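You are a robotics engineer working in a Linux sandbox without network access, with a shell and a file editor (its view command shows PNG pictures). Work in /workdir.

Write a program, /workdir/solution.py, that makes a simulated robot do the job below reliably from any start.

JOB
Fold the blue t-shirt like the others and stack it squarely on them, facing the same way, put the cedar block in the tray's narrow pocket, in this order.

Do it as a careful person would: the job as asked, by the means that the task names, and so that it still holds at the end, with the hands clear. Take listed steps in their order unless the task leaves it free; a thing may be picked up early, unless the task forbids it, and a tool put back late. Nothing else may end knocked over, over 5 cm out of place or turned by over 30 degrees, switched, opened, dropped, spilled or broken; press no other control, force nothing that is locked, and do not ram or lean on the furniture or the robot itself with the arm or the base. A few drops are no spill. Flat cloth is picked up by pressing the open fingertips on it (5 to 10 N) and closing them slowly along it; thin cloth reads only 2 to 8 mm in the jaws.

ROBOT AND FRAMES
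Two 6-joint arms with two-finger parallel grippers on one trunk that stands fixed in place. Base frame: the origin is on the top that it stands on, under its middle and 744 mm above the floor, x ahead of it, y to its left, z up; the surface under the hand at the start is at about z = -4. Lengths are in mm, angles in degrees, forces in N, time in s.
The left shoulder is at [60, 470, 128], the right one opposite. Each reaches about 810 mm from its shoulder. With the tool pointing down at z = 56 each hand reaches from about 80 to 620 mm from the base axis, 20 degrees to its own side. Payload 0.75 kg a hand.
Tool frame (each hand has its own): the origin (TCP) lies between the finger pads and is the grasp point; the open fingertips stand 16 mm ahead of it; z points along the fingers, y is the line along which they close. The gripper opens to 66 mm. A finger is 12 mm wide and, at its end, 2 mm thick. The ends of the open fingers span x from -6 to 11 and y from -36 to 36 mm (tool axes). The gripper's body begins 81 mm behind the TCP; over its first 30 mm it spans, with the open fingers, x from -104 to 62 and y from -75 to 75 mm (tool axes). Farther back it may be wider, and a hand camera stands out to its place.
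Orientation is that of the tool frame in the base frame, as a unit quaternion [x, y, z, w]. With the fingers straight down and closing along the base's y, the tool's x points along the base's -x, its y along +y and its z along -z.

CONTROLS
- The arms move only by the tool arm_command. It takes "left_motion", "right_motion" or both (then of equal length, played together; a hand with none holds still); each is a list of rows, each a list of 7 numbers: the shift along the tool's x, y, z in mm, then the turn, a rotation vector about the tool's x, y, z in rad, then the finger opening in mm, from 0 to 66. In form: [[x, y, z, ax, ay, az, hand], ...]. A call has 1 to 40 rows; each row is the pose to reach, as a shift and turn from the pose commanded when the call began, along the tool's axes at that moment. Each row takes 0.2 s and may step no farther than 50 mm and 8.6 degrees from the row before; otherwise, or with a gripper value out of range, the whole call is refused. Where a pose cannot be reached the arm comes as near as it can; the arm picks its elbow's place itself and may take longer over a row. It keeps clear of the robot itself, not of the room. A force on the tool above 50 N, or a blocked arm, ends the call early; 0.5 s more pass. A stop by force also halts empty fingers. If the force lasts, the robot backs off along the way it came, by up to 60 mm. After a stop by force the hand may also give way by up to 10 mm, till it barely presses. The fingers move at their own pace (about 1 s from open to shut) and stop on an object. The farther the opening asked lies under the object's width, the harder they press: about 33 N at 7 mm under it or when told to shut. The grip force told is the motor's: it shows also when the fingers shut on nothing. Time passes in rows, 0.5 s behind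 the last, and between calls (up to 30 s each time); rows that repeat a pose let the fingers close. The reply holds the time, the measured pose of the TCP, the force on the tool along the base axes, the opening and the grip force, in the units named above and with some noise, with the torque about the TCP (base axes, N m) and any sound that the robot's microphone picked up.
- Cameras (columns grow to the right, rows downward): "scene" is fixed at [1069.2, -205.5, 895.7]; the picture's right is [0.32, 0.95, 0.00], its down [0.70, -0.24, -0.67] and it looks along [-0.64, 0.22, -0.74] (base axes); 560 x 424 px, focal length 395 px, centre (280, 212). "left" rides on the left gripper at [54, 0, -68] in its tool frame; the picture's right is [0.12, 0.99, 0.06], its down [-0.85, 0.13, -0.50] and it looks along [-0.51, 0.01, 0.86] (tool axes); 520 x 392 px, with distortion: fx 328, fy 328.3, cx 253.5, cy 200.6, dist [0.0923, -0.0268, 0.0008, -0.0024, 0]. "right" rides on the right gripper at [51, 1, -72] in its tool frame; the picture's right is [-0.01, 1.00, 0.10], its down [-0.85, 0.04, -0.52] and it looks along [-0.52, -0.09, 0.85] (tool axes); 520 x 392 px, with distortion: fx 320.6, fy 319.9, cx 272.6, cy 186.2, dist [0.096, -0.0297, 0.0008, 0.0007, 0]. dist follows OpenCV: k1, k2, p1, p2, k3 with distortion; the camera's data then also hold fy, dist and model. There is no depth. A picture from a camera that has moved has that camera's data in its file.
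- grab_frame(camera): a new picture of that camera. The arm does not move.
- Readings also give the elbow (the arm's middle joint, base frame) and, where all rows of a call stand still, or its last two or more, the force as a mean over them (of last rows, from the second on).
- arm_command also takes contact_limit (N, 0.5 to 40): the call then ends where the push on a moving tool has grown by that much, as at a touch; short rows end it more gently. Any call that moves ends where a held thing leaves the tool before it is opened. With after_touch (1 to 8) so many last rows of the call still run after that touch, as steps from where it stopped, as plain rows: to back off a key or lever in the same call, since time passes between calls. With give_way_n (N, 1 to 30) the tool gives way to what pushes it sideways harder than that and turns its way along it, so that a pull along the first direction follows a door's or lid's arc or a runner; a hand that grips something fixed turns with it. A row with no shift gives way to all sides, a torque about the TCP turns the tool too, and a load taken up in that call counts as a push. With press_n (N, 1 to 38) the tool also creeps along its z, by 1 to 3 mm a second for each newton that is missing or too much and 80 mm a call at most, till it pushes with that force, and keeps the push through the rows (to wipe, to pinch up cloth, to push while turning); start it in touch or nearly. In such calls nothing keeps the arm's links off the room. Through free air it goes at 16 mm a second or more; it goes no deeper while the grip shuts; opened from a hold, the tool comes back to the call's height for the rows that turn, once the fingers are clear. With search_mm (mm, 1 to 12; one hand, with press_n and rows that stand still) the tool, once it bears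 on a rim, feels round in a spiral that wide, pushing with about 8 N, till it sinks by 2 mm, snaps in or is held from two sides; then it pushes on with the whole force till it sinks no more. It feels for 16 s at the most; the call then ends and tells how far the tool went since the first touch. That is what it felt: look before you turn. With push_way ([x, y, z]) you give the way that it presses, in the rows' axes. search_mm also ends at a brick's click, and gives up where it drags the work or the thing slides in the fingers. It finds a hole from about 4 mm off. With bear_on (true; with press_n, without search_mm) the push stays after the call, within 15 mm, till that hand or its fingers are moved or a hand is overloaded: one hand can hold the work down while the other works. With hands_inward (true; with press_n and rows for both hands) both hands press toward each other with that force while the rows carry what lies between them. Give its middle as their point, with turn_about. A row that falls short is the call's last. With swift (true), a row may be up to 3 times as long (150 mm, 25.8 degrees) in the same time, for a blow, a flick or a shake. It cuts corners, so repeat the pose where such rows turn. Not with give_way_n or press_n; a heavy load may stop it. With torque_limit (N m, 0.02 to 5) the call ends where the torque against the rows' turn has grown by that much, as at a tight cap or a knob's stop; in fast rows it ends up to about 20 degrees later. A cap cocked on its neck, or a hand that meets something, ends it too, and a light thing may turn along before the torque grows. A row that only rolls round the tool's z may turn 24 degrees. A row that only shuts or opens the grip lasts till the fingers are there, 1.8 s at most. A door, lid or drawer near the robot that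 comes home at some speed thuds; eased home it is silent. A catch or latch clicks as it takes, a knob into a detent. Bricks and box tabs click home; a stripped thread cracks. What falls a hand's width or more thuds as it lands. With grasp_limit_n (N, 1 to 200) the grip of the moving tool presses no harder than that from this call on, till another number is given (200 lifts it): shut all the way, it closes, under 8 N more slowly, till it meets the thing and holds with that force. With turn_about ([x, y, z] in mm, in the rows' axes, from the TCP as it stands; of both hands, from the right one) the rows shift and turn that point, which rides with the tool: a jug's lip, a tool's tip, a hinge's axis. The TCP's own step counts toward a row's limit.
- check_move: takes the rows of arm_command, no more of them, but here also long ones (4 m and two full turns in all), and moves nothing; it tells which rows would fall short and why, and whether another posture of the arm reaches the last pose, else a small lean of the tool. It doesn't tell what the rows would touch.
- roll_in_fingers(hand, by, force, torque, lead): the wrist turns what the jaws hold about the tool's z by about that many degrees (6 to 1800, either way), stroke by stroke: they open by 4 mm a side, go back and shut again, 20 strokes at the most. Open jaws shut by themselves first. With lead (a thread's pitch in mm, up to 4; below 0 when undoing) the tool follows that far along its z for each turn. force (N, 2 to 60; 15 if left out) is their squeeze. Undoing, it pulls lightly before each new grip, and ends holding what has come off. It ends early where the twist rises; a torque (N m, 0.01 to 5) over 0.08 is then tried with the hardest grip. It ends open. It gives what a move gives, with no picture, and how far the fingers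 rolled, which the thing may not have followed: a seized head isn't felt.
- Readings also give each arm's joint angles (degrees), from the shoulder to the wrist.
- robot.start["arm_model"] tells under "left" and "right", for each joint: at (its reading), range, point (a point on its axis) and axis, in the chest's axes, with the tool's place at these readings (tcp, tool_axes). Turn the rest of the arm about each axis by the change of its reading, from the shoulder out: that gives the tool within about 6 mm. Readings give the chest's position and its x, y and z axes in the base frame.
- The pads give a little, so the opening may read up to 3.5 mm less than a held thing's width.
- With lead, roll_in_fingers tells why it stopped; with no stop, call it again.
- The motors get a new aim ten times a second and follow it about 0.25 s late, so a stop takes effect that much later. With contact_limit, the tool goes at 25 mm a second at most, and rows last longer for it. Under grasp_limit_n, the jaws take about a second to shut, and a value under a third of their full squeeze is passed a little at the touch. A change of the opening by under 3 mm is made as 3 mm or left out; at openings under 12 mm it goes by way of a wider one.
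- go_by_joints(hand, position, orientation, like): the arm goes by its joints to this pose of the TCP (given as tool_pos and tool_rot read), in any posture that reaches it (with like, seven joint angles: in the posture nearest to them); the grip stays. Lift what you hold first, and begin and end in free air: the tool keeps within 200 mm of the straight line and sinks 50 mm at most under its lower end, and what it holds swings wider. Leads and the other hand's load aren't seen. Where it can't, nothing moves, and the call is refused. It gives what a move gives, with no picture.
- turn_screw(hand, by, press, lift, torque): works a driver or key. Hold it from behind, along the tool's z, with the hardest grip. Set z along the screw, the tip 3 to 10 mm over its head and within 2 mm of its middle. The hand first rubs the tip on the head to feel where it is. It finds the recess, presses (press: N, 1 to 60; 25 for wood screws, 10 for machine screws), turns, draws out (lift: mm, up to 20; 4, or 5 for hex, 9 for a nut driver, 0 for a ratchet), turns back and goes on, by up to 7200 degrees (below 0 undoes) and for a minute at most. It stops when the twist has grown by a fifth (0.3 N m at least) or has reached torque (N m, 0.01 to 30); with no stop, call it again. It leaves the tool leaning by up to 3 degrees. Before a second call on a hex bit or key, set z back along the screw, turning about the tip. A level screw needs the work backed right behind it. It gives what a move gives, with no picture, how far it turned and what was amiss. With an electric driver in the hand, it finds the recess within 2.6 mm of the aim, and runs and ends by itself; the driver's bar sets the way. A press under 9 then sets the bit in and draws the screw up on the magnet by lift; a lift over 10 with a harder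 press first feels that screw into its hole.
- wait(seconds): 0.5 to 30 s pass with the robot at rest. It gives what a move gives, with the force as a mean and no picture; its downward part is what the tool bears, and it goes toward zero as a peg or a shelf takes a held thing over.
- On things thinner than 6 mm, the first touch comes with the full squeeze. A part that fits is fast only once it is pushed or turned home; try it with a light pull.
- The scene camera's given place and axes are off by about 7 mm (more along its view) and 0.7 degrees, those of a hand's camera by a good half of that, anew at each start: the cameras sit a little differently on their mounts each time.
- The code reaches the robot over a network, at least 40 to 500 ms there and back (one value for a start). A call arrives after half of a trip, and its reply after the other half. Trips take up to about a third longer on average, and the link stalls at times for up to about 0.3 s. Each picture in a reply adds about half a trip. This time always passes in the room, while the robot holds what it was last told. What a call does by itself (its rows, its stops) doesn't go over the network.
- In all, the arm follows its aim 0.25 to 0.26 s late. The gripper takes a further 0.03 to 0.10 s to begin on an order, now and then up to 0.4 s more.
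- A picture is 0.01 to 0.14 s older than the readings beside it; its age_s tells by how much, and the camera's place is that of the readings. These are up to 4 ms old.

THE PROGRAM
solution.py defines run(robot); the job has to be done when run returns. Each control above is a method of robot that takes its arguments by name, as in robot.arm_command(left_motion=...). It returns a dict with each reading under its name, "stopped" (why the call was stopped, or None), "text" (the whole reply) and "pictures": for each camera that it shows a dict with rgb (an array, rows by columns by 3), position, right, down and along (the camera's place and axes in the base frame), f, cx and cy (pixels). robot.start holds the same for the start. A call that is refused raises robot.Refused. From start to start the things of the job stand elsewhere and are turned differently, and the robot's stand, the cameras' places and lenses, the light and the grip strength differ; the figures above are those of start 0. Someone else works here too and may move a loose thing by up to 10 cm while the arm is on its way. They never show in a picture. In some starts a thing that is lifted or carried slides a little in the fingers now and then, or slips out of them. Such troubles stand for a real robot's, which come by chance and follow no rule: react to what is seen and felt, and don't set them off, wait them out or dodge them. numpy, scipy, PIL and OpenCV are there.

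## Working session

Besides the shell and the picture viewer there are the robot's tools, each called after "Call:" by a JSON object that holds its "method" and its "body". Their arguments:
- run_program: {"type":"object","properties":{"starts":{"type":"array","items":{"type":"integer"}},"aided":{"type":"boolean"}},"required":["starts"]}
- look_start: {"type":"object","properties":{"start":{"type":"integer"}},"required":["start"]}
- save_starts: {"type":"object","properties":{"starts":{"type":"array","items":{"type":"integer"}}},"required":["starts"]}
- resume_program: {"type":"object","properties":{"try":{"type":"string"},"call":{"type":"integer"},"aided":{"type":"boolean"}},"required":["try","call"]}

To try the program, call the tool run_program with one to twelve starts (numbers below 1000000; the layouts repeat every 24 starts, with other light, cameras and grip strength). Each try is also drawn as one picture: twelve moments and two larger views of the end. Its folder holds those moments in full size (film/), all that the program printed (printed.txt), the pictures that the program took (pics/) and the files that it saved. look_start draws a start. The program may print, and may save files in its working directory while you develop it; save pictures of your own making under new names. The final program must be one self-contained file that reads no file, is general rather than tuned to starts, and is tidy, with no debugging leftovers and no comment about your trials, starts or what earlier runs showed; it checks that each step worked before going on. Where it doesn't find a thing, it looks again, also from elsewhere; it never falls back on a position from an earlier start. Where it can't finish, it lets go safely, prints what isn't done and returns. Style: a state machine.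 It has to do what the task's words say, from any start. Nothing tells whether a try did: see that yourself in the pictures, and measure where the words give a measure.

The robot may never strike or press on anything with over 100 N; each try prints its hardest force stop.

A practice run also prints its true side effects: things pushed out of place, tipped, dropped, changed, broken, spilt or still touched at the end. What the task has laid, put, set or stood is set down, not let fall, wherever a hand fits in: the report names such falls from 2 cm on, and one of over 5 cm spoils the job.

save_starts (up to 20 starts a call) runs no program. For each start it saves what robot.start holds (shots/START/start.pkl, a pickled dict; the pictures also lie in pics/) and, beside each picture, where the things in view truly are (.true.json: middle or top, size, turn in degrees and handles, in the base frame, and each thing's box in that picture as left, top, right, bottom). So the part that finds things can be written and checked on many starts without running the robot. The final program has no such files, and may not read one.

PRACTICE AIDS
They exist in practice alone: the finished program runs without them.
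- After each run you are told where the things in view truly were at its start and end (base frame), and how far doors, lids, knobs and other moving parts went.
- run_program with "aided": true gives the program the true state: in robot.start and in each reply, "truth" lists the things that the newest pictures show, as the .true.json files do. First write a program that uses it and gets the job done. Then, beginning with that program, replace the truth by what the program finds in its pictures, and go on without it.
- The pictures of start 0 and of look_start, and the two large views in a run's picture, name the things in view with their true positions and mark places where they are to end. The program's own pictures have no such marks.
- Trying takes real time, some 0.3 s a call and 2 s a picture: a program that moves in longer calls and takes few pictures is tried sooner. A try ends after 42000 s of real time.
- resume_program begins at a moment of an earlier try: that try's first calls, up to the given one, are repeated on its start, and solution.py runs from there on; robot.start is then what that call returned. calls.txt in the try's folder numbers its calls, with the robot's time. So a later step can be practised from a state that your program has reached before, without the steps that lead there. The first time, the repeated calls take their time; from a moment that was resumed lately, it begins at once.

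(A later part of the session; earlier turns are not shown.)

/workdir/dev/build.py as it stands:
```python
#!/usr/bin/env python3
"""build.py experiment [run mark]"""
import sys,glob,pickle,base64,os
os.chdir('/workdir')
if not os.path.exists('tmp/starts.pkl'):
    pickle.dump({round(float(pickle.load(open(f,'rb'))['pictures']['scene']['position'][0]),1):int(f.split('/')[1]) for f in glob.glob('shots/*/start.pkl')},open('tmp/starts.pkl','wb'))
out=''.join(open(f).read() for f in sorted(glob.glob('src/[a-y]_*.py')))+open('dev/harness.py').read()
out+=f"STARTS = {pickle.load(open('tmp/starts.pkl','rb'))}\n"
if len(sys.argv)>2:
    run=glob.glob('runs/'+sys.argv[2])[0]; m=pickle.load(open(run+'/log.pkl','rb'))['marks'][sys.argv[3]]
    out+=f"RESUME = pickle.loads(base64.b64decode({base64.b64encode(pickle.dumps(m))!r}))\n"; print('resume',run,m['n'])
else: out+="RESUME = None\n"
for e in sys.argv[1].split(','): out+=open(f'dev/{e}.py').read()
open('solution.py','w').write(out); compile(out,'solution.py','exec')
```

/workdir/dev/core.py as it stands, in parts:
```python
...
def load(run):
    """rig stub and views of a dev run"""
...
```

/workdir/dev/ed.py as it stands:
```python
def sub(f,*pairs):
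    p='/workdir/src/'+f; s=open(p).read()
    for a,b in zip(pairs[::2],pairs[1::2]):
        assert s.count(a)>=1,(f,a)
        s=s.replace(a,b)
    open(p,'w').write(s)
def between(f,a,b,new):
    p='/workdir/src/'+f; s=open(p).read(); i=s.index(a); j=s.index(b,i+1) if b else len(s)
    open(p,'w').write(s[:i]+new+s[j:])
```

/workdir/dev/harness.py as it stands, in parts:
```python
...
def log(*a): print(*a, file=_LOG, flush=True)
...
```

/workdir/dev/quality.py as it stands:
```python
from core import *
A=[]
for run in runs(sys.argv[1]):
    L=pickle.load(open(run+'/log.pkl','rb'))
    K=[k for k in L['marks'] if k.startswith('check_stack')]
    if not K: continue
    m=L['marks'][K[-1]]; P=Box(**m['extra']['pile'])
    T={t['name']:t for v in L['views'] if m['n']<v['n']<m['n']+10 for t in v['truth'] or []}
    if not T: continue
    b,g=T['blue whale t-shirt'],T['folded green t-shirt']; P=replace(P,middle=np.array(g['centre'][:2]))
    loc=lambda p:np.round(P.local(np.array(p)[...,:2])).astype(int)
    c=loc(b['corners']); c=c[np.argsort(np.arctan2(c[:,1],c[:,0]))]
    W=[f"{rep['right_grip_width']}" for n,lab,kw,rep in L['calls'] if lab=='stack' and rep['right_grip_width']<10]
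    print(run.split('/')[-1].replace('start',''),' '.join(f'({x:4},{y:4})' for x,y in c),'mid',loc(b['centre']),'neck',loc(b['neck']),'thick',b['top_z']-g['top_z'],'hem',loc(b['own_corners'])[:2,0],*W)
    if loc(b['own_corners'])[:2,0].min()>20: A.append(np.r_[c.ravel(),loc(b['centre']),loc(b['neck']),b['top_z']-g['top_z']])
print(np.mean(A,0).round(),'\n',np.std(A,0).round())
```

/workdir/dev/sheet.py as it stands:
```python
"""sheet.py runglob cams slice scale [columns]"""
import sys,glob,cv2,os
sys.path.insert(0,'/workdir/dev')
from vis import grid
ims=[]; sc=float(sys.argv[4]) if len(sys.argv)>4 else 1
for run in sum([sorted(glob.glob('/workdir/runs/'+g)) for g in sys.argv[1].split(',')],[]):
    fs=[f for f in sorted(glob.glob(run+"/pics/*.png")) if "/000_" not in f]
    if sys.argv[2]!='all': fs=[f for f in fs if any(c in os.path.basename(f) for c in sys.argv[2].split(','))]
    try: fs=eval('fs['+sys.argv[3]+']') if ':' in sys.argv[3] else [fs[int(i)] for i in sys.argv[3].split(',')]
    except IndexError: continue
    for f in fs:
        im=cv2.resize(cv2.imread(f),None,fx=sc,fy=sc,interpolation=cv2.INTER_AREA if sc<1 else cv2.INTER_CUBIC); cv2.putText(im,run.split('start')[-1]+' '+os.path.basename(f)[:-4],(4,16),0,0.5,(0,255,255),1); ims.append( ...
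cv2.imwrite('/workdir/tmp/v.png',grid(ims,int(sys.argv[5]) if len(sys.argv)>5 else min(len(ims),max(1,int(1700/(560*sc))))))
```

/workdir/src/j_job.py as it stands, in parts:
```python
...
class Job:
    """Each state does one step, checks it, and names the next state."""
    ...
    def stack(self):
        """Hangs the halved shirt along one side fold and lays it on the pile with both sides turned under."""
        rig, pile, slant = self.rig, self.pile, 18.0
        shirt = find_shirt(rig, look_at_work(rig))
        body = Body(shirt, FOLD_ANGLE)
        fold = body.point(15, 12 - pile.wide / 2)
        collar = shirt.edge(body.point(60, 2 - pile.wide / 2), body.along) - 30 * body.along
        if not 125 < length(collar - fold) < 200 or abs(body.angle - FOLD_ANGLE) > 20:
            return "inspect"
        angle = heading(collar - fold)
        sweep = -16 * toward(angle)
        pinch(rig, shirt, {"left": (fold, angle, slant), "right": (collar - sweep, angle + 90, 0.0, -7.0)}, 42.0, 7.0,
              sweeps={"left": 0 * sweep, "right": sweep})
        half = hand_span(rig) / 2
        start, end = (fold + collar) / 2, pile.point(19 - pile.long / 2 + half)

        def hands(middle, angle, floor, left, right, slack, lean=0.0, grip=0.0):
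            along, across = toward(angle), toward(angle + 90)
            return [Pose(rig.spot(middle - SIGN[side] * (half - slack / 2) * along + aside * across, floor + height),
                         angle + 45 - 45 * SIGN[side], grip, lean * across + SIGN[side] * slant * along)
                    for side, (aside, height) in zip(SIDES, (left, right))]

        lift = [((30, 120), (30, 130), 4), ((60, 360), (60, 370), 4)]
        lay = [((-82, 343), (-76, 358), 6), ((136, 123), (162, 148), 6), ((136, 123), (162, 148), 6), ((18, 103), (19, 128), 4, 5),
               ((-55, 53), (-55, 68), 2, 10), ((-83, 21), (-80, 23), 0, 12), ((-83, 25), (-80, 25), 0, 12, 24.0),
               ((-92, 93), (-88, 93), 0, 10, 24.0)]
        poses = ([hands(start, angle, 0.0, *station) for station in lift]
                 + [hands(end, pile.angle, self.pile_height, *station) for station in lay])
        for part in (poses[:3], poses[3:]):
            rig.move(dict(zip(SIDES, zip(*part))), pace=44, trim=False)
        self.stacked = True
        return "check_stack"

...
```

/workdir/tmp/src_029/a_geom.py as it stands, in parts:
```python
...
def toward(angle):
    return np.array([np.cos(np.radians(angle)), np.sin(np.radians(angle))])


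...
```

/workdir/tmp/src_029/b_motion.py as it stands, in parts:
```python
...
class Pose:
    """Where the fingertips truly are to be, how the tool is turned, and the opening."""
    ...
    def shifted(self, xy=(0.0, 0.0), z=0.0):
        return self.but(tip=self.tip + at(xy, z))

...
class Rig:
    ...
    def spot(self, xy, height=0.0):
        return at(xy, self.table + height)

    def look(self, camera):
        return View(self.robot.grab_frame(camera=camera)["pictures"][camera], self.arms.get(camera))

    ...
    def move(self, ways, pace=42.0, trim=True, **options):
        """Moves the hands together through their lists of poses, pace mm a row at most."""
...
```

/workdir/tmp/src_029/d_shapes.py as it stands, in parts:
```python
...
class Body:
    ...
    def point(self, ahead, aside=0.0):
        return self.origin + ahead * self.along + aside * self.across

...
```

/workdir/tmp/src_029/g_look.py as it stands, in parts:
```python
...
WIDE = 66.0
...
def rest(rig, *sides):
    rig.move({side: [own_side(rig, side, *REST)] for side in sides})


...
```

```bash
cd /workdir; grep -A2 "] stack" runs/030_start2/dev.txt | sed -n 10,60p | cut -c1-130; python3 dev/quality.py '030_*';  python3 dev/sheet.py 030_start2 scene,right 4,5,6,7,10,12,14,18,20,22,24,26,27,28,29,30 0.8 4
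```

```text
--
[180] stack rows=13 t=249.0 real=12   
    l [191.8 139.4  51. ] d=[-0.4  1.5 -1.3] yaw=-48 lean=[ 12. -13.] F=[0.9, -0.6, 1.1] w=65.5 g=0.0
    r [305.   15.3  52.5] d=[-1.1  2.7  0.2] yaw=42 lean=[-5.  5.] F=[0.9, 1.5, 1.8] w=66.1 g=0.0
--
[183] stack rows=3 t=250.4 real=14   
    l [192.2 138.3  26.7] d=[-0.   0.5 -0.6] yaw=-48 lean=[ 12. -13.] F=[0.9, 1.0, 2.0] w=41.5 g=0.0
    r [303.6  11.7  28.6] d=[-2.5  2.1  1.3] yaw=42 lean=[-5.  5.] F=[0.4, 1.9, 2.3] w=42.0 g=0.0
[184] stack rows=2 t=251.4 real=23   
    l [192.8 138.    6.9] d=[ 0.6  0.1 -0.4] yaw=-48 lean=[ 12. -13.] F=[1.0, -0.3, 2.9] w=41.5 g=0.0
    r [304.6   9.6   6.5] d=[-1.5  0.1 -0.7] yaw=42 lean=[-5.  5.] F=[1.0, 2.2, 3.1] w=42.0 g=0.1
[185] stack rows=9 t=253.8 real=54 {'press_n': 7.0}  
    l [193.8 134.    1.6] d=[ 1.6 -3.9 -5.6] yaw=-48 lean=[ 12. -13.] F=[0.2, 1.7, 8.6] w=5.2 g=8.0
    r [302.2  22.   -1.3] d=[ 6.9  0.6 -8.6] yaw=42 lean=[-5.  5.] F=[-3.2, -9.6, 6.7] w=6.4 g=7.9
[187] stack rows=2 t=254.9 real=69   
    l [194.6 133.5  60.3] d=[ 0.9 -1.9  0.8] yaw=-48 lean=[ 12. -13.] F=[-0.3, 1.2, -3.5] w=4.6 g=7.5
    r [297.  22.  43.] d=[ 3.  -1.6 -3.4] yaw=42 lean=[-5.  5.] F=[0.1, -0.7, -3.1] w=5.2 g=5.2
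[190] stack rows=2 t=256.0 real=81   
    l [215.5 153.7 117.2] d=[-0.6 -2.6  0.9] yaw=-48 lean=[ 12. -13.] F=[-0.8, -0.1, -3.1] w=4.6 g=6.9
    r [322.3  41.7 126. ] d=[ 6.4 -4.7 -0.3] yaw=42 lean=[-10.  17.] F=[-3.5, -4.8, -1.7] w=5.2 g=4.5
[193] stack rows=6 t=258.1 real=100   
    l [237.1 173.6 356.3] d=[-1.2 -2.9  0. ] yaw=-48 lean=[ 12. -13.] F=[-2.7, 3.3, -5.3] w=4.6 g=6.7
    r [342.5  64.5 365.4] d=[ 4.4 -2.1 -0.9] yaw=42 lean=[ 8. 52.] F=[-1.1, -1.2, -4.1] w=5.2 g=4.2
[196] stack rows=9 t=260.7 real=122   
    l [ 263.2 -116.   376.2] d=[ 0.2 -0.1 -1.1] yaw=-92 lean=[ 12. -55.] F=[-2.7, 7.6, -4.9] w=4.3 g=6.4
    r [ 267.4 -266.   394.9] d=[ 4.5 -3.6  2.7] yaw=-2 lean=[ 1. 18.] F=[3.8, 2.9, 4.3] w=4.9 g=3.7
[199] stack rows=8 t=263.1 real=152   
    l [ 482.  -125.8  158.9] d=[ 1.2 -0.9  1.7] yaw=-92 lean=[ 22. -50.] F=[-7.9, 9.0, -1.5] w=4.3 g=5.4
    r [ 505.4 -275.3  185.3] d=[ 4.7 -3.1  3. ] yaw=-2 lean=[ 1. 18.] F=[-7.6, -0.9, -2.9] w=4.9 g=3.6
[202] stack rows=1 t=264.1 real=165   
    l [ 482.4 -126.4  159.5] d=[ 1.5 -1.4  2.3] yaw=-92 lean=[ 22. -50.] F=[-6.9, 8.6, -0.9] w=4.3 g=6.0
    r [ 505.6 -275.3  185.4] d=[ 4.9 -3.1  3.1] yaw=-2 lean=[ 1. 18.] F=[-8.0, -1.6, -2.7] w=4.9 g=3.7
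[205] stack rows=4 t=265.6 real=185   
    l [ 361.6 -120.   130. ] d=[-1.4 -0.9 -7.3] yaw=-92 lean=[ 11. -32.] F=[-0.5, -0.1, -2.8] w=4.3 g=5.8
    r [ 362.9 -271.7  166.1] d=[ 5.1 -4.3  3.8] yaw=-2 lean=[ 6. 18.] F=[4.4, 1.6, 1.6] w=4.9 g=3.9
[208] stack rows=3 t=267.1 real=203   
    l [ 289.5 -114.9   87.3] d=[-0.6  0.1 -0. ] yaw=-92 lean=[  9. -18.] F=[-3.3, 9.8, -2.4] w=4.3 g=6.2
    r [ 288.  -270.   106.8] d=[ 4.2 -4.8  4.5] yaw=-2 lean=[11. 18.] F=[4.3, 2.1, 1.1] w=4.9 g=4.4
[211] stack rows=2 t=268.2 real=219   
    l [ 261.5 -114.1   50.5] d=[-0.6 -1.2 -4.8] yaw=-92 lean=[ 11. -18.] F=[3.5, -10.4, 0.3] w=4.3 g=5.6
    r [ 263.7 -269.3   63.1] d=[ 4.9 -4.1  5.9] yaw=-2 lean=[13. 17.] F=[0.8, 0.2, 2.5] w=5.2 g=4.3
[214] stack rows=1 t=269.2 real=232   
    l [ 260.9 -110.3   50.8] d=[-1.2  2.5 -8.5] yaw=-92 lean=[ 11. -18.] F=[0.9, -0.5, -3.1] w=24.4 g=0.0
    r [ 262.1 -270.9   61.7] d=[ 3.4 -5.7  2.4] yaw=-2 lean=[13. 17.] F=[0.3, -1.1, -1.2] w=24.1 g=0.1
[217] stack rows=2 t=270.3 real=245   
    l [ 252.7 -114.1  125. ] d=[-0.4 -1.6 -2.2] yaw=-92 lean=[  9. -18.] F=[0.1, 0.9, -2.9] w=24.4 g=0.0
    r [ 256.1 -267.6  131.2] d=[ 5.3 -2.8  4. ] yaw=-2 lean=[11. 18.] F=[-0.4, -0.7, -2.5] w=24.1 g=0.0
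030_2 (-104, -81) (  82,-114) (  93,  99) ( -84, 101) mid [-5  0] neck [103  -3] thick 47.0 hem [91 86] 6.4 5.2 5.2 5.2 4.9 4.9 4.9 4.9 4.9 5.2
[-104.  -81.   82. -114.   93.   99.  -84.  101.   -5.    0.  103.   -3.   47.] 
 [0. 0. 0. 0. 0. 0. 0. 0. 0. 0. 0. 0. 0.]
```

View /workdir/tmp/v.png

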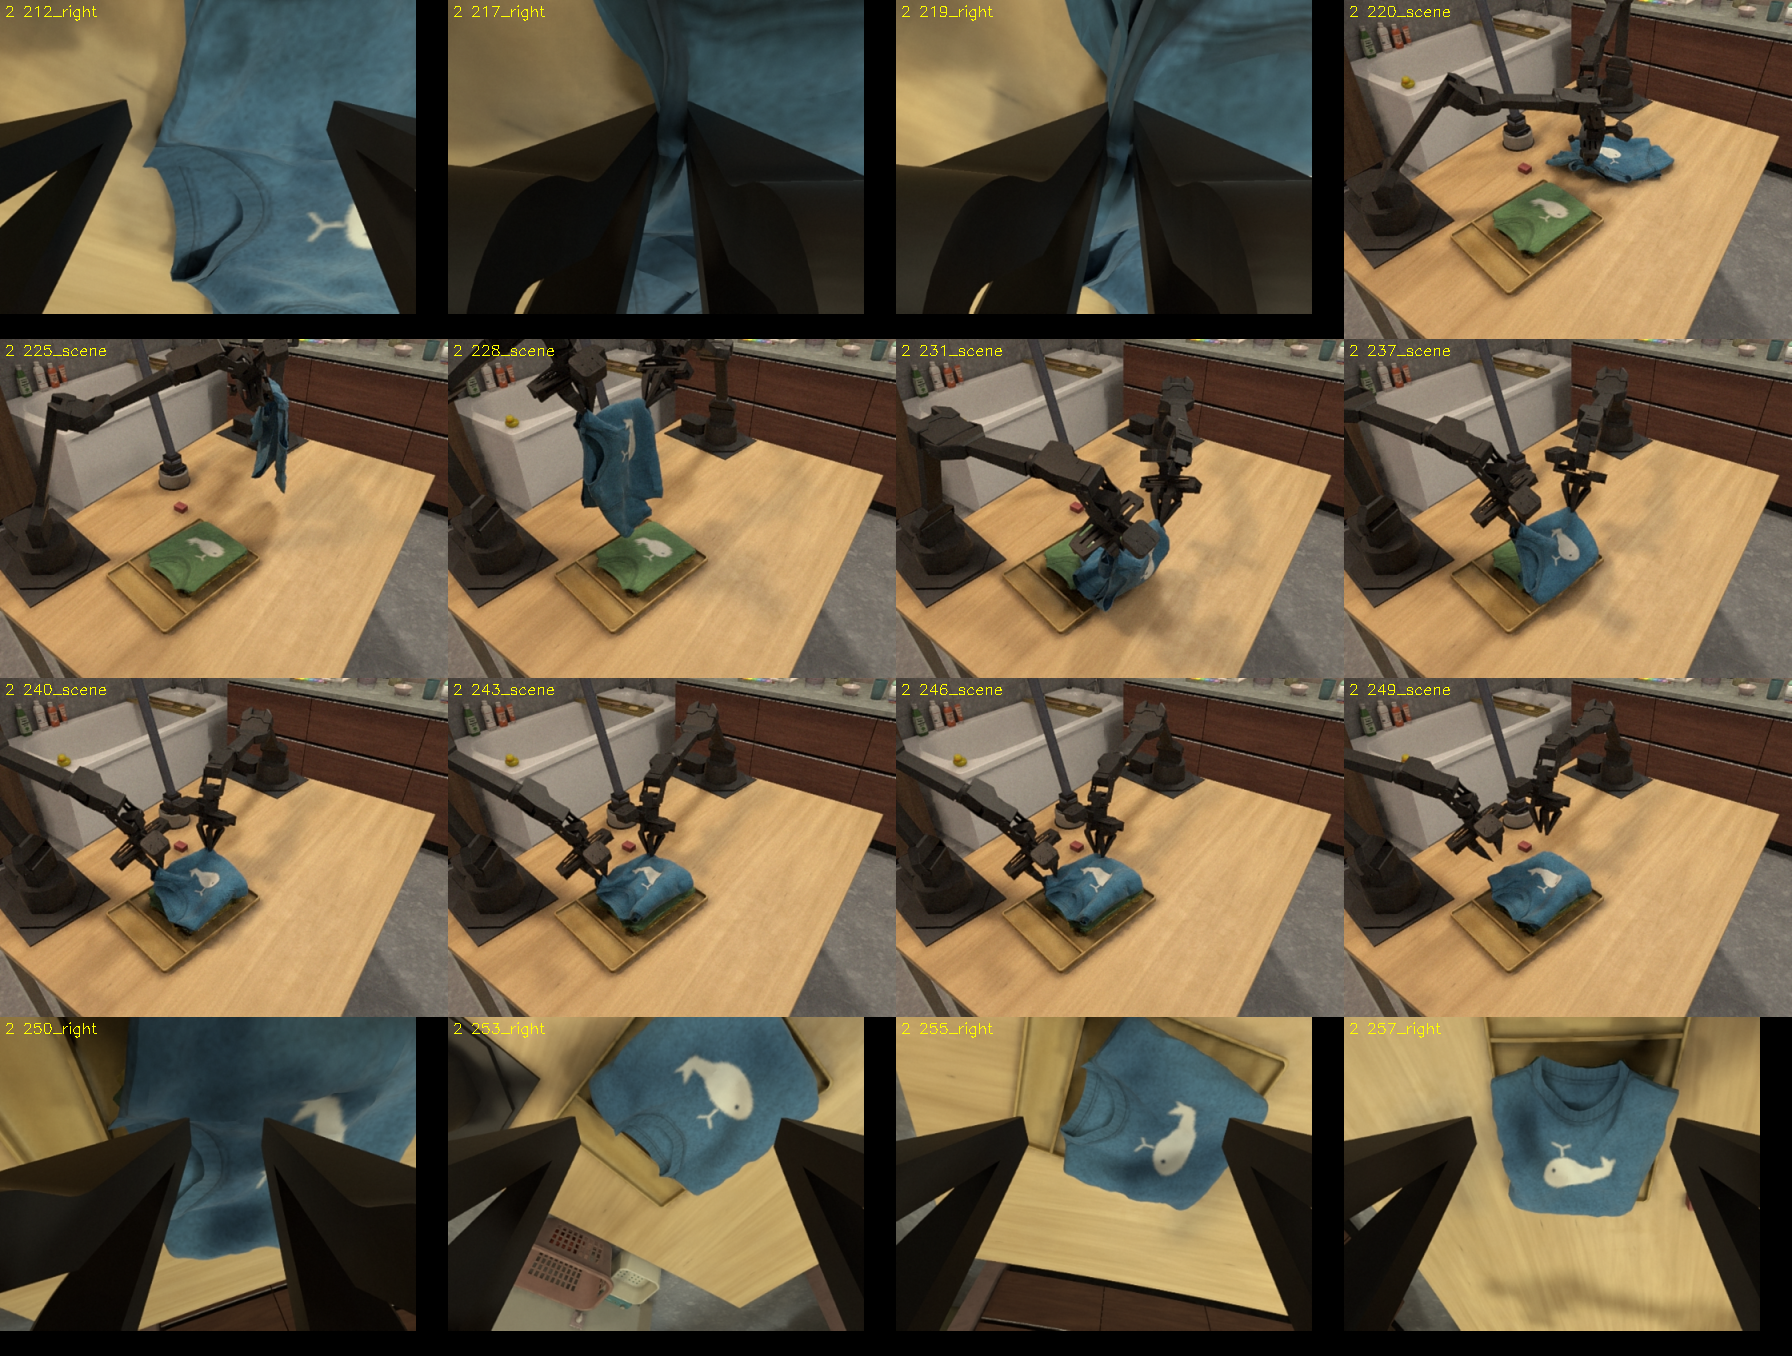

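```bash
cd /workdir; cat dev/stacks.py; ls runs/030_start2/film; python3 dev/quality.py '02[08]_*'; python3 - <<'E'
import cv2,glob,numpy as np
fs=sorted(glob.glob('/workdir/runs/030_start2/film/*'))
im=cv2.imread('/workdir/runs/030_start2/film.png'); print(im.shape)
import pickle
L=pickle.load(open('/workdir/runs/030_start2/log.pkl','rb'))
for t in L['views'][-1]['truth']: print(t)
E
python3 dev/stacks.py '030_*'
```

```text
"""stacks.py runs : halved shirt with pinch spots, and two views of the stack"""
from core import *
ims=[]
for run in runs(sys.argv[1]):
    rig,V,L=load(run)
    if 'check_stack' not in L['marks']: continue
    P=Box(**L['marks']['check_stack']['extra']['pile'])
    lab=[k for k in L['marks'] if k.startswith('stack')][-1]
    W=[v for v in V if v.label==lab][:6]; o=find_shirt(rig,W); b=Body(o,-45); c=o.middle; g=Grid(c-210,c+210,1.4); im=mosaic(W,g,rig.table+8); line(im,g,o.rim)
    e=o.edge(b.point(100,-87),b.along); dot(im,g,e-26*b.along,(0,255,0)); dot(im,g,b.point(15,-78),(0,255,0)); text(im,run.split('start')[1])
    t=W[-1].truth.get('blue whale t-shirt')
    if t:
        for p in t['own_corners']+[t['neck']]: dot(im,g,p,r=2)
    ims.append(im)
    W=[v for v in V if v.label=='check_stack']
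    c=P.middle; g=Grid(c-150,c+150,1.0)
    for w in W[0],W[-1]:
        im=mosaic([w],g,rig.table+62); line(im,g,P.corners()); ims.append(im)
show(ims,6)
00_239s.png
01_251s.png
02_255s.png
03_258s.png
04_261s.png
05_263s.png
06_264s.png
07_266s.png
08_267s.png
09_269s.png
10_270s.png
11_283s.png
020_4 (-107, -81) (  94, -84) (  84,  96) (-121,  81) mid [-13   5] neck [95 10] thick 29.0 hem [72 85] 4.4 3.9
020_7 ( -97, -85) ( 100, -86) (  90,  76) (-128,  85) mid [-35  10] neck [105  -8] thick 48.0 hem [ -2 -45] 3.6 3.2
020_14 (-111, -79) (  91, -91) (  94,  83) (-110,  70) mid [-10  -1] neck [104  -9] thick 41.0 hem [76 42] 4.8 4.3
020_18 (-110, -82) (  93, -81) (  93,  90) (-121,  76) mid [-14   2] neck [101   3] thick 41.0 hem [64 74] 4.0 3.2
020_21 (-120, -68) (  70, -91) (  92,  57) (-136,  76) mid [-53   6] neck [78  3] thick 50.0 hem [-39 -30] 4.0 3.6
020_24 (-102, -83) (  94, -92) (  87,  86) (-117,  86) mid [-14  -1] neck [95  6] thick 33.0 hem [72 97] 4.0 3.8
028_2 (-165, -30) (  92, -80) ( 111,  53) (-169,  78) mid [-52   3] neck [99  0] thick 55.0 hem [-148 -108] 4.1 4.1 3.2
028_3 ( -95, -78) ( 105, -81) ( 110,  74) (-105,  69) mid [ 1 -2] neck [110   9] thick 36.0 hem [93 85] 3.9 3.9 3.7
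028_7 (-107, -96) (  79,-105) (  96,  87) (-108,  87) mid [-9 -8] neck [103  -3] thick 36.0 hem [88 70] 4.4 4.4 4.0
028_10 ( -97, -84) ( 110, -77) ( 108,  78) (-109,  49) mid [-5 -4] neck [115  -7] thick 41.0 hem [87 41] 3.8 3.6 3.2
028_21 (-110, -72) (  94, -83) ( 110,  77) ( -99,  80) mid [-5 -2] neck [102   1] thick 39.0 hem [100  82] 4.3 4.2 3.9
028_23 (-111, -82) (  65,-116) ( 100,  81) ( -95,  93) mid [-7 -8] neck [101 -24] thick 40.0 hem [91 66] 4.2 4.2 3.6
[-106.  -82.   92.  -90.   98.   84. -109.   77.   -8.   -2.  103.   -2.   37.] 
 [ 6.  6. 12. 12.  9.  7.  9. 12.  5.  4.  6. 10.  4.]
(1000, 1280, 3)
{'name': 'blue whale t-shirt', 'centre': [341.0, -209.0, 54.0], 'corners': [[445.0, -134.0, 52.0], [264.0, -107.0, 58.0], [224.0, -291.0, 56.0], [436.0, -311.0, 66.0]], 'top_z': 87.0, 'own_corners': [[381.0, -307.0, 41.0], [258.0, -297.0, 41.0], [342.0, -260.0, 49.0], [324.0, -246.0, 40.0]], 'lies_open': 0.29, 'neck': [334.0, -317.0, 42.0]}
{'name': 'cedar block', 'centre': [138.0, -91.0, 5.0], 'size': [37.0, 28.0, 20.0], 'yaw': -173.0, 'tilt': 0, 'foot_top_z': [-5.0, 16.0]}
{'name': "tray's narrow pocket", 'top': [332.0, -374.0, 0.0], 'size': [225.0, 56.0], 'yaw': 179.0}
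{'name': 'folded green t-shirt', 'centre': [341.0, -214.0, 29.0], 'corners': [[416.0, -102.0, 30.0], [276.0, -96.0, 18.0], [241.0, -297.0, 35.0], [429.0, -310.0, 35.0]], 'top_z': 40.0}
{'name': 'folded yellow t-shirt', 'centre': [339.0, -212.0, 10.0], 'corners': [[417.0, -102.0, 13.0], [276.0, -93.0, 11.0], [238.0, -293.0, 1.0], [424.0, -308.0, 1.0]], 'top_z': 20.0}
{'name': 'bamboo wardrobe tray', 'centre': [335.0, -249.0, 3.0], 'size': [241.0, 321.0, 16.0], 'yaw': 179.0, 'tilt': 0, 'foot_top_z': [-5.0, 11.0]}
```

View /workdir/tmp/v.png

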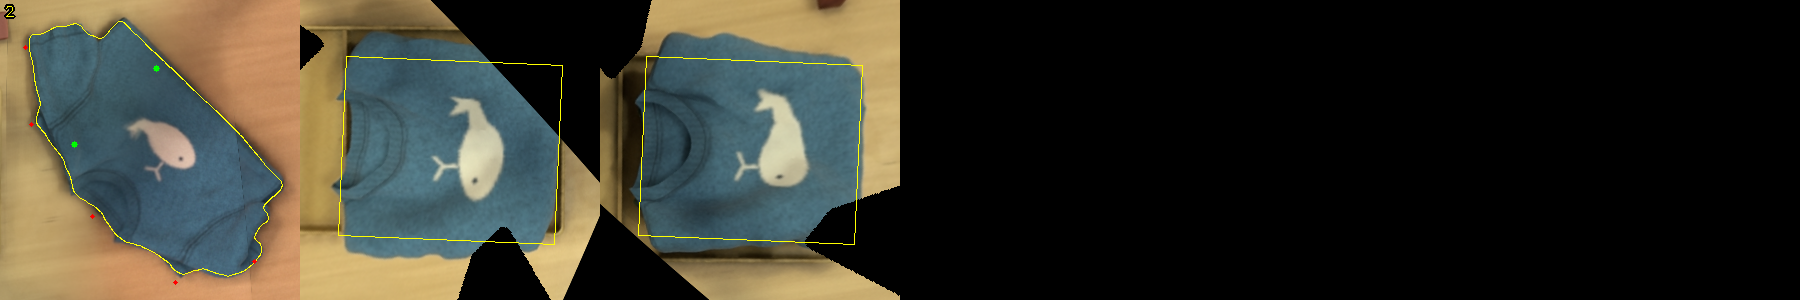

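```bash
cd /workdir/dev && python3 - <<'E'
from ed import *
sub('j_job.py','body.point(60, 2 - pile.wide / 2), body.along) - 30','body.point(60, 20 - pile.wide / 2), body.along) - 30')
between('j_job.py','        lift = [','        poses = (','''        lift = [((30, 120), (30, 120), 4), ((60, 360), (60, 360), 4)]
        lay = [((-82, 343), (-76, 348), 6), ((136, 123), (162, 138), 6), ((136, 123), (162, 138), 6), ((18, 103), (25, 118), 4, 5),
               ((-55, 53), (-45, 61), 2, 10), ((-83, 21), (-68, 21), 0, 12), ((-83, 25), (-68, 25), 0, 12, 24.0),
               ((-92, 93), (-72, 93), 0, 10, 24.0)]
''')
E
cd .. && python3 dev/build.py short,probe 028_start2 stack
```

```text
resume runs/028_start2 170
```

Call:
{"method": "resume_program", "body": {"try": "028_start2", "call": 170, "aided": true}}

```text
start 2: the program ran to its end; ended at 276 s after 26 calls; force stops 0; side effects: linen tray was pushed out of place; picture: runs/031_start2/film.png
truly, at the start (base frame, mm): blue whale t-shirt middle [549.0, 512.0, 26.0], its own corners (two of the hem, then the upper outer ends) [[520.0, 495.0, 4.0], [546.0, 493.0, -3.0], [621.0, 436.0, -4.0], [507.0, 606.0, -3.0]], the middle of its top edge [590.0, 535.0, -3.0], 21% lying open; cedar block middle [386.0, 394.0, 5.0], turned 167.0 degrees; tray's narrow pocket top [393.0, -342.0, 0.0], turned 98.0 degrees
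truly, at the end (base frame, mm): blue whale t-shirt middle [345.0, -220.0, 53.0], its own corners (two of the hem, then the upper outer ends) [[383.0, -325.0, 40.0], [304.0, -305.0, 41.0], [387.0, -262.0, 48.0], [319.0, -269.0, 40.0]], the middle of its top edge [324.0, -327.0, 42.0], 28% lying open; cedar block middle [138.0, -91.0, 5.0], turned -173.0 degrees; tray's narrow pocket top [332.0, -374.0, 0.0], turned 179.0 degrees; folded green t-shirt middle [341.0, -214.0, 29.0]; folded yellow t-shirt middle [339.0, -212.0, 10.0]; bamboo wardrobe tray middle [335.0, -249.0, 3.0], turned 179.0 degrees
Not done: the cedar block is not in the tray's narrow pocket; the tray is not back in its place
```

```bash
cd /workdir; python3 dev/quality.py '031_*'
```

```text
031_2 (-110, -71) (  95, -96) ( 104, 101) ( -76,  81) mid [6 4] neck [114 -12] thick 45.0 hem [109  92] 5.5 3.2
[-110.  -71.   95.  -96.  104.  101.  -76.   81.    6.    4.  114.  -12.   45.] 
 [0. 0. 0. 0. 0. 0. 0. 0. 0. 0. 0. 0. 0.]
```

View /workdir/runs/031_start2/film.png

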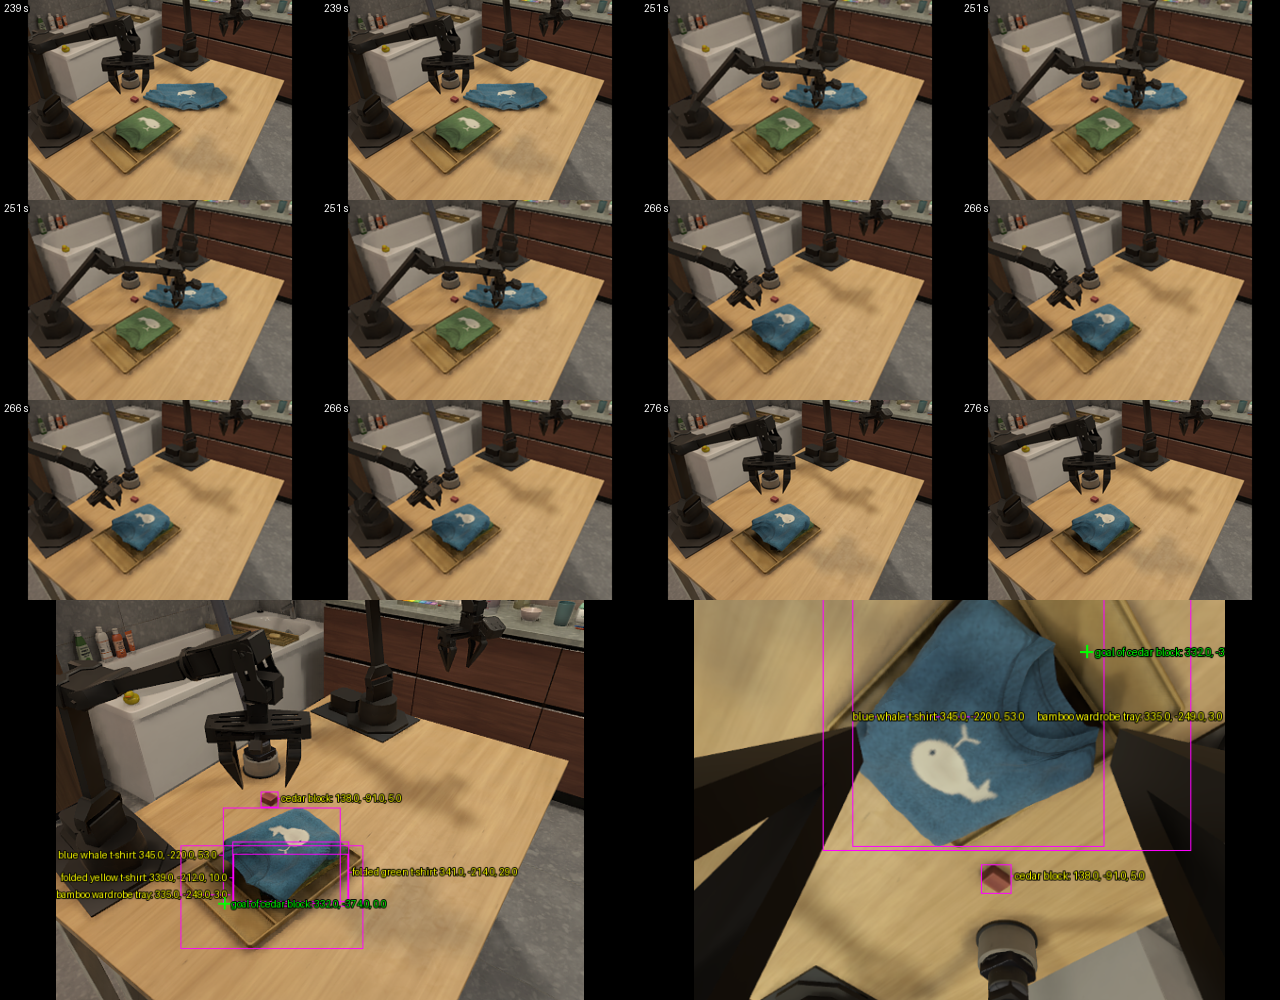

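```bash
cd /workdir && cat dev/harness.py | head -70; cat > dev/g5.py <<'E'
_stack = Job.stack
def tell(rig, what):
    rig.look('scene'); t = {t['name']: t for t in rig.robot.last_truth}
    b, g = t['blue whale t-shirt'], t['folded green t-shirt']
    print(what, b['top_z'], g['top_z'], b['centre'], b['corners'])
def stack(self):
    r = _stack(self); rig, pile = self.rig, self.pile
    rest(rig, 'left')
    def side_views():
        for xy, yaw in ((pile.point(0), 90), (pile.point(0), 0)):
            rig.move({'right': [Pose(rig.spot(xy - 200 * toward(yaw), 150), yaw, WIDE, 30 * toward(yaw))]}); rig.look('right')
    tell(rig, 'before')
    for aside in (55, -55, 0):
        way = []
        for ahead in (-55, 55):
            p = Pose(rig.spot(pile.point(ahead, aside), self.pile_height + 8), pile.angle + 90, 56.0)
            way += [p.shifted(z=60), p, p, p.shifted(z=60)]
        rig.move({'right': way[:3]}, pace=25, trim=False)
        rig.move({'right': way[3:]}, pace=25, trim=False)
        tell(rig, f'after {aside}')
    return r
Job.stack = stack
E
```

```text
import time, pickle, traceback, base64
np.set_printoptions(precision=1, suppress=True, linewidth=200)
_LOG = open('dev.txt', 'w')
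def log(*a): print(*a, file=_LOG, flush=True)
class Tap:
    def __init__(s, robot):
        s.r = robot; s.start = robot.start; s.Refused = robot.Refused; s.n = RESUME['n'] if RESUME else 0
        s.t0 = time.time(); s.rig = None; s.truth = robot.start.get('truth'); s.marks = {}; s.views = []; s.calls = []; s.label = ''
    def _state(s):
        return dict(n=s.n, table=s.rig.table, arms={h: dict(hidden=a.hidden, wood=a.wood, error=a.error, slip=a.slip, command=a.command, aim=a.aim, pose=dict(vars(a.pose))) for h, a in s.rig.arms.items()})
    def grab_frame(s, camera):
        rep = s.r.grab_frame(camera=camera); s.n += 1; s.truth = rep.get('truth') or s.truth
        a = s.rig.arms.get(camera)
        s.views.append(dict(n=s.n, label=s.label, camera=camera, picture=rep['pictures'][camera], truth=rep.get('truth'), table=s.rig.table, arm=a and dict(tcp=a.tcp, axes=a.axes, joints=a.joints, error=a.error, opening=a.opening)))
        return rep
    def arm_command(s, **kw):
        rep = s.r.arm_command(**kw); s.n += 1
        s.calls.append((s.n, s.label, kw, {k: v for k, v in rep.items() if k != 'pictures'}))
        log(f"[{s.n}] {s.label} rows={len(kw.get('left_motion') or kw.get('right_motion'))} t={rep['time']} real={time.time()-s.t0:.0f}", {k: v for k, v in kw.items() if 'motion' not in k} or '', rep['stopped'] or '', [l for l in rep['text'].split('\n') if l.split(':')[0] not in rep] or '')
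        for h, a in s.rig.arms.items():
            if h+'_motion' in kw:
                a.read(rep); log(f"    {h[0]} {a.tip} d={a.tip-a.pose.tip} yaw={a.pose.yaw:.0f} lean={np.round(a.pose.lean)} F={rep[h+'_wrist_force']} w={a.opening} g={a.squeeze}")
        return rep
    def __getattr__(s, name):
        def call(**kw):
            rep = getattr(s.r, name)(**kw); s.n += 1; log(f'[{s.n}] {name}', rep.get('stopped'), rep['text'][:90] if name == 'check_move' else ''); return rep
        return call
    def attach(s, rig):
        s.rig = rig
        if RESUME:
            rig.table = RESUME['table']
            for h, d in RESUME['arms'].items():
                vars(rig.arms[h]).update(d); rig.arms[h].pose = Pose(**d['pose'])
    def mark(s, name, **extra):
        s.label = name; k = name
        while k in s.marks: k += '+'
        s.marks[k] = dict(s._state(), name=name, extra=extra, start=s.number()); log('==', k, s.n)
    def thing(s, key):
        for t in s.truth or []:
            if key in t['name']: return t
    def number(s):
        return RESUME['start'] if RESUME else STARTS.get(round(s.start['pictures']['scene']['position'][0], 1))
    def save(s):
        pickle.dump(dict(marks=s.marks, views=s.views, calls=s.calls), open('log.pkl', 'wb'))
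```

```bash
cd /workdir && sed -i 's/rig.robot.last_truth/rig.robot.truth/' dev/g5.py && python3 dev/build.py g5,short,probe 028_start2 stack
```

```text
resume runs/028_start2 170
```

Call:
{"method": "resume_program", "body": {"try": "028_start2", "call": 170, "aided": true}}

```text
start 2: the program ran to its end; ended at 295 s after 37 calls; force stops 0; side effects: linen tray was pushed out of place; picture: runs/032_start2/film.png
truly, at the start (base frame, mm): blue whale t-shirt middle [549.0, 512.0, 26.0], its own corners (two of the hem, then the upper outer ends) [[520.0, 495.0, 4.0], [546.0, 493.0, -3.0], [621.0, 436.0, -4.0], [507.0, 606.0, -3.0]], the middle of its top edge [590.0, 535.0, -3.0], 21% lying open; cedar block middle [386.0, 394.0, 5.0], turned 167.0 degrees; tray's narrow pocket top [393.0, -342.0, 0.0], turned 98.0 degrees
truly, at the end (base frame, mm): blue whale t-shirt middle [348.0, -216.0, 49.0], its own corners (two of the hem, then the upper outer ends) [[365.0, -312.0, 41.0], [313.0, -295.0, 41.0], [384.0, -252.0, 46.0], [327.0, -268.0, 39.0]], the middle of its top edge [326.0, -328.0, 42.0], 29% lying open; cedar block middle [138.0, -91.0, 5.0], turned -173.0 degrees; tray's narrow pocket top [332.0, -374.0, 0.0], turned 179.0 degrees; folded green t-shirt middle [341.0, -214.0, 27.0]; folded yellow t-shirt middle [339.0, -212.0, 9.0]; bamboo wardrobe tray middle [335.0, -249.0, 3.0], turned 179.0 degrees
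before 101.0 40.0 [348.0, -215.0, 57.0] [[431.0, -151.0, 48.0], [272.0, -102.0, 58.0], [243.0, -300.0, 53.0], [431.0, -327.0, 79.0]]
after 55 75.0 40.0 [349.0, -216.0, 51.0] [[433.0, -151.0, 39.0], [274.0, -102.0, 59.0], [239.0, -299.0, 49.0], [442.0, -325.0, 62.0]]
after -55 75.0 40.0 [348.0, -216.0, 50.0] [[433.0, -151.0, 39.0], [273.0, -101.0, 52.0], [239.0, -304.0, 50.0], [442.0, -325.0, 62.0]]
after 0 74.0 40.0 [348.0, -216.0, 49.0] [[433.0, -151.0, 39.0], [272.0, -101.0, 51.0], [238.0, -303.0, 50.0], [442.0, -325.0, 61.0]]
Not done: the cedar block is not in the tray's narrow pocket; the tray is not back in its place
```

```bash
cd /workdir; grep -A1 "] stack" runs/032_start2/dev.txt | tail -14 | cut -c1-130; python3 dev/quality.py '032_*'; python3 - <<'E'
import cv2,glob,numpy as np
fs=[f for f in sorted(glob.glob('/workdir/runs/032_start2/pics/*scene.png')) if '/000' not in f]
cv2.imwrite('/workdir/tmp/v.png',np.hstack([cv2.resize(cv2.imread(f)[190:370,140:340],None,fx=2.2,fy=2.2,interpolation=cv2.INTER_CUBIC) for f in fs]))
E
```

```text
[188] stack rows=14 t=266.1 real=172   
    l [333.2 441.6 260.6] d=[3.2 1.6 4.3] yaw=-20 lean=[0. 0.] F=[-4.0, 1.2, -2.4] w=63.5 g=0.0
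[190] stack rows=12 t=269.1 real=188   
    r [ 403.6 -155.8   47.4] d=[ 5.  -2.9  5.1] yaw=-2 lean=[0. 0.] F=[0.9, 0.0, 3.0] w=56.3 g=0.1
[191] stack rows=15 t=272.7 real=218   
    r [ 399.4 -266.6  106.6] d=[ 5.3 -3.9  4.3] yaw=-2 lean=[0. 0.] F=[-0.1, 1.0, -3.4] w=56.3 g=0.0
[193] stack rows=11 t=275.6 real=227   
    r [ 293.1 -151.2   47.2] d=[ 4.4 -2.9  5. ] yaw=-2 lean=[0. 0.] F=[0.4, 0.4, 2.5] w=56.3 g=0.1
[194] stack rows=15 t=279.1 real=253   
    r [ 289.7 -262.1  107.7] d=[ 5.6 -3.9  5.4] yaw=-2 lean=[0. 0.] F=[-0.3, 0.0, -3.1] w=56.3 g=0.0
[196] stack rows=9 t=281.6 real=262   
    r [ 348.5 -153.3   46.6] d=[ 4.8 -2.7  4.3] yaw=-2 lean=[0. 0.] F=[1.4, 1.5, 3.2] w=56.3 g=0.1
[197] stack rows=15 t=285.2 real=287   
    r [ 344.2 -263.8  106.4] d=[ 5.1 -3.4  4.2] yaw=-2 lean=[0. 0.] F=[-1.2, 0.2, -2.8] w=56.3 g=0.1
032_2 (-110, -74) (  93, -99) ( 107, 106) ( -67,  89) mid [2 7] neck [115 -10] thick 34.0 hem [97 82] 6.7 2.9
[-110.  -74.   93.  -99.  107.  106.  -67.   89.    2.    7.  115.  -10.   34.] 
 [0. 0. 0. 0. 0. 0. 0. 0. 0. 0. 0. 0. 0.]
```

View /workdir/tmp/v.png

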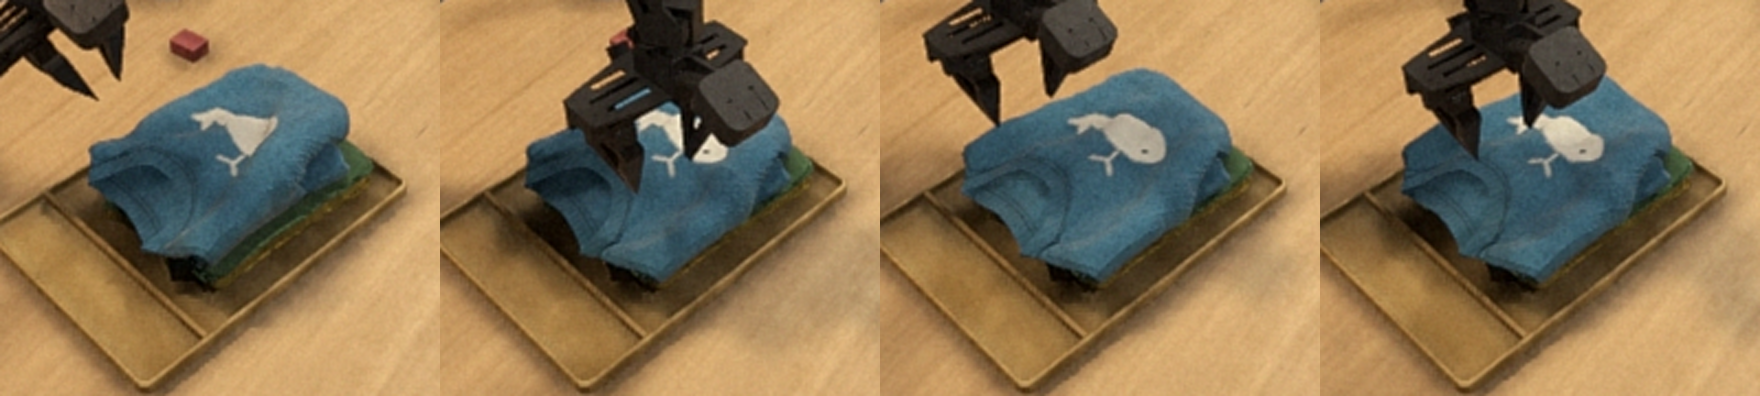

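```bash
cd /workdir && for r in 031 032; do grep -A2 -E "^\[18[4-7]\]" runs/${r}_start2/dev.txt | cut -c1-130; done; python3 dev/sheet.py 030_start2 scene 2:11 1 5; python3 - <<'E'
import cv2,glob,numpy as np
fs=[f for f in sorted(glob.glob('/workdir/runs/030_start2/pics/*scene.png')) if '/000' not in f]
print(len(fs))
a=[cv2.resize(cv2.imread(f)[60:370,130:360],None,fx=1.9,fy=1.9,interpolation=cv2.INTER_CUBIC) for f in (fs[3],fs[4],fs[6],fs[8])]
cv2.imwrite('/workdir/tmp/v.png',np.hstack(a))
E
```

```text
[184] stack rows=2 t=251.4 real=19   
    l [192.5 137.3   6.4] d=[ 0.3 -0.7 -0.9] yaw=-41 lean=[ 14. -12.] F=[0.2, -0.2, 2.8] w=41.5 g=0.0
    r [324.9  19.1  12.3] d=[-0.8  2.2  5. ] yaw=49 lean=[-5.  5.] F=[-0.2, 1.2, 1.9] w=42.0 g=0.1
[185] stack rows=9 t=253.8 real=41 {'press_n': 7.0}  
    l [192.8 132.7   2.2] d=[ 0.6 -5.4 -5.1] yaw=-41 lean=[ 14. -12.] F=[-0.8, 2.2, 8.7] w=7.0 g=13.9
    r [319.6  29.5  -0.1] d=[ 6.   2.1 -7.4] yaw=49 lean=[-5.  5.] F=[-3.4, -8.0, 4.5] w=5.5 g=4.5
[186] stack rows=19 t=258.2 real=79   
    l [ 262.9 -115.9  375.1] d=[-0.1 -0.1 -2.1] yaw=-92 lean=[ 12. -55.] F=[-3.4, 7.6, -5.9] w=6.1 g=11.9
    r [ 266.3 -275.6  385.2] d=[ 3.8 -2.2  2.9] yaw=-2 lean=[ 1. 18.] F=[2.9, 1.6, 4.3] w=3.2 g=33.2
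[187] stack rows=21 t=263.0 real=140   
    l [ 253.1 -113.9  123.6] d=[-0.  -1.4 -3.7] yaw=-92 lean=[  9. -18.] F=[0.7, -1.4, -1.8] w=24.1 g=0.0
    r [ 269.8 -279.2  132.7] d=[ 3.5 -2.6  5.5] yaw=-2 lean=[11. 18.] F=[-0.4, 0.4, -3.3] w=24.4 g=0.1
[184] stack rows=2 t=251.1 real=16   
    l [191.4 138.2   6.9] d=[-1.4 -0.1 -0.4] yaw=-41 lean=[ 14. -12.] F=[0.5, -1.9, 2.3] w=41.5 g=0.0
    r [324.   18.4   7.8] d=[-2.2  1.2  0.5] yaw=49 lean=[-5.  5.] F=[0.6, 1.4, 1.2] w=42.0 g=0.1
[185] stack rows=9 t=253.5 real=41 {'press_n': 7.0}  
    l [193.5 134.4   1.9] d=[ 0.7 -3.9 -5.4] yaw=-41 lean=[ 14. -12.] F=[-1.3, 2.1, 7.8] w=6.1 g=10.4
    r [320.7  27.6  -0.8] d=[ 6.6 -0.1 -8.1] yaw=49 lean=[-5.  5.] F=[-3.3, -8.6, 4.7] w=6.7 g=6.0
[186] stack rows=19 t=257.9 real=84   
    l [ 265.  -114.5  375.8] d=[ 2.   1.3 -1.4] yaw=-92 lean=[ 12. -55.] F=[-4.0, 7.2, -4.7] w=4.6 g=33.5
    r [ 266.4 -278.8  385.8] d=[ 4.1 -2.6  3.6] yaw=-2 lean=[ 1. 18.] F=[3.1, 2.5, 5.5] w=2.9 g=32.7
[187] stack rows=21 t=262.7 real=159   
    l [ 256.2 -112.6  123.8] d=[ 3.1 -0.1 -3.4] yaw=-92 lean=[  9. -18.] F=[0.3, 0.2, -1.6] w=24.4 g=0.0
    r [ 270.3 -282.7  133. ] d=[ 4.  -3.4  5.7] yaw=-2 lean=[11. 18.] F=[0.0, -0.5, -3.0] w=23.8 g=0.1
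11
```

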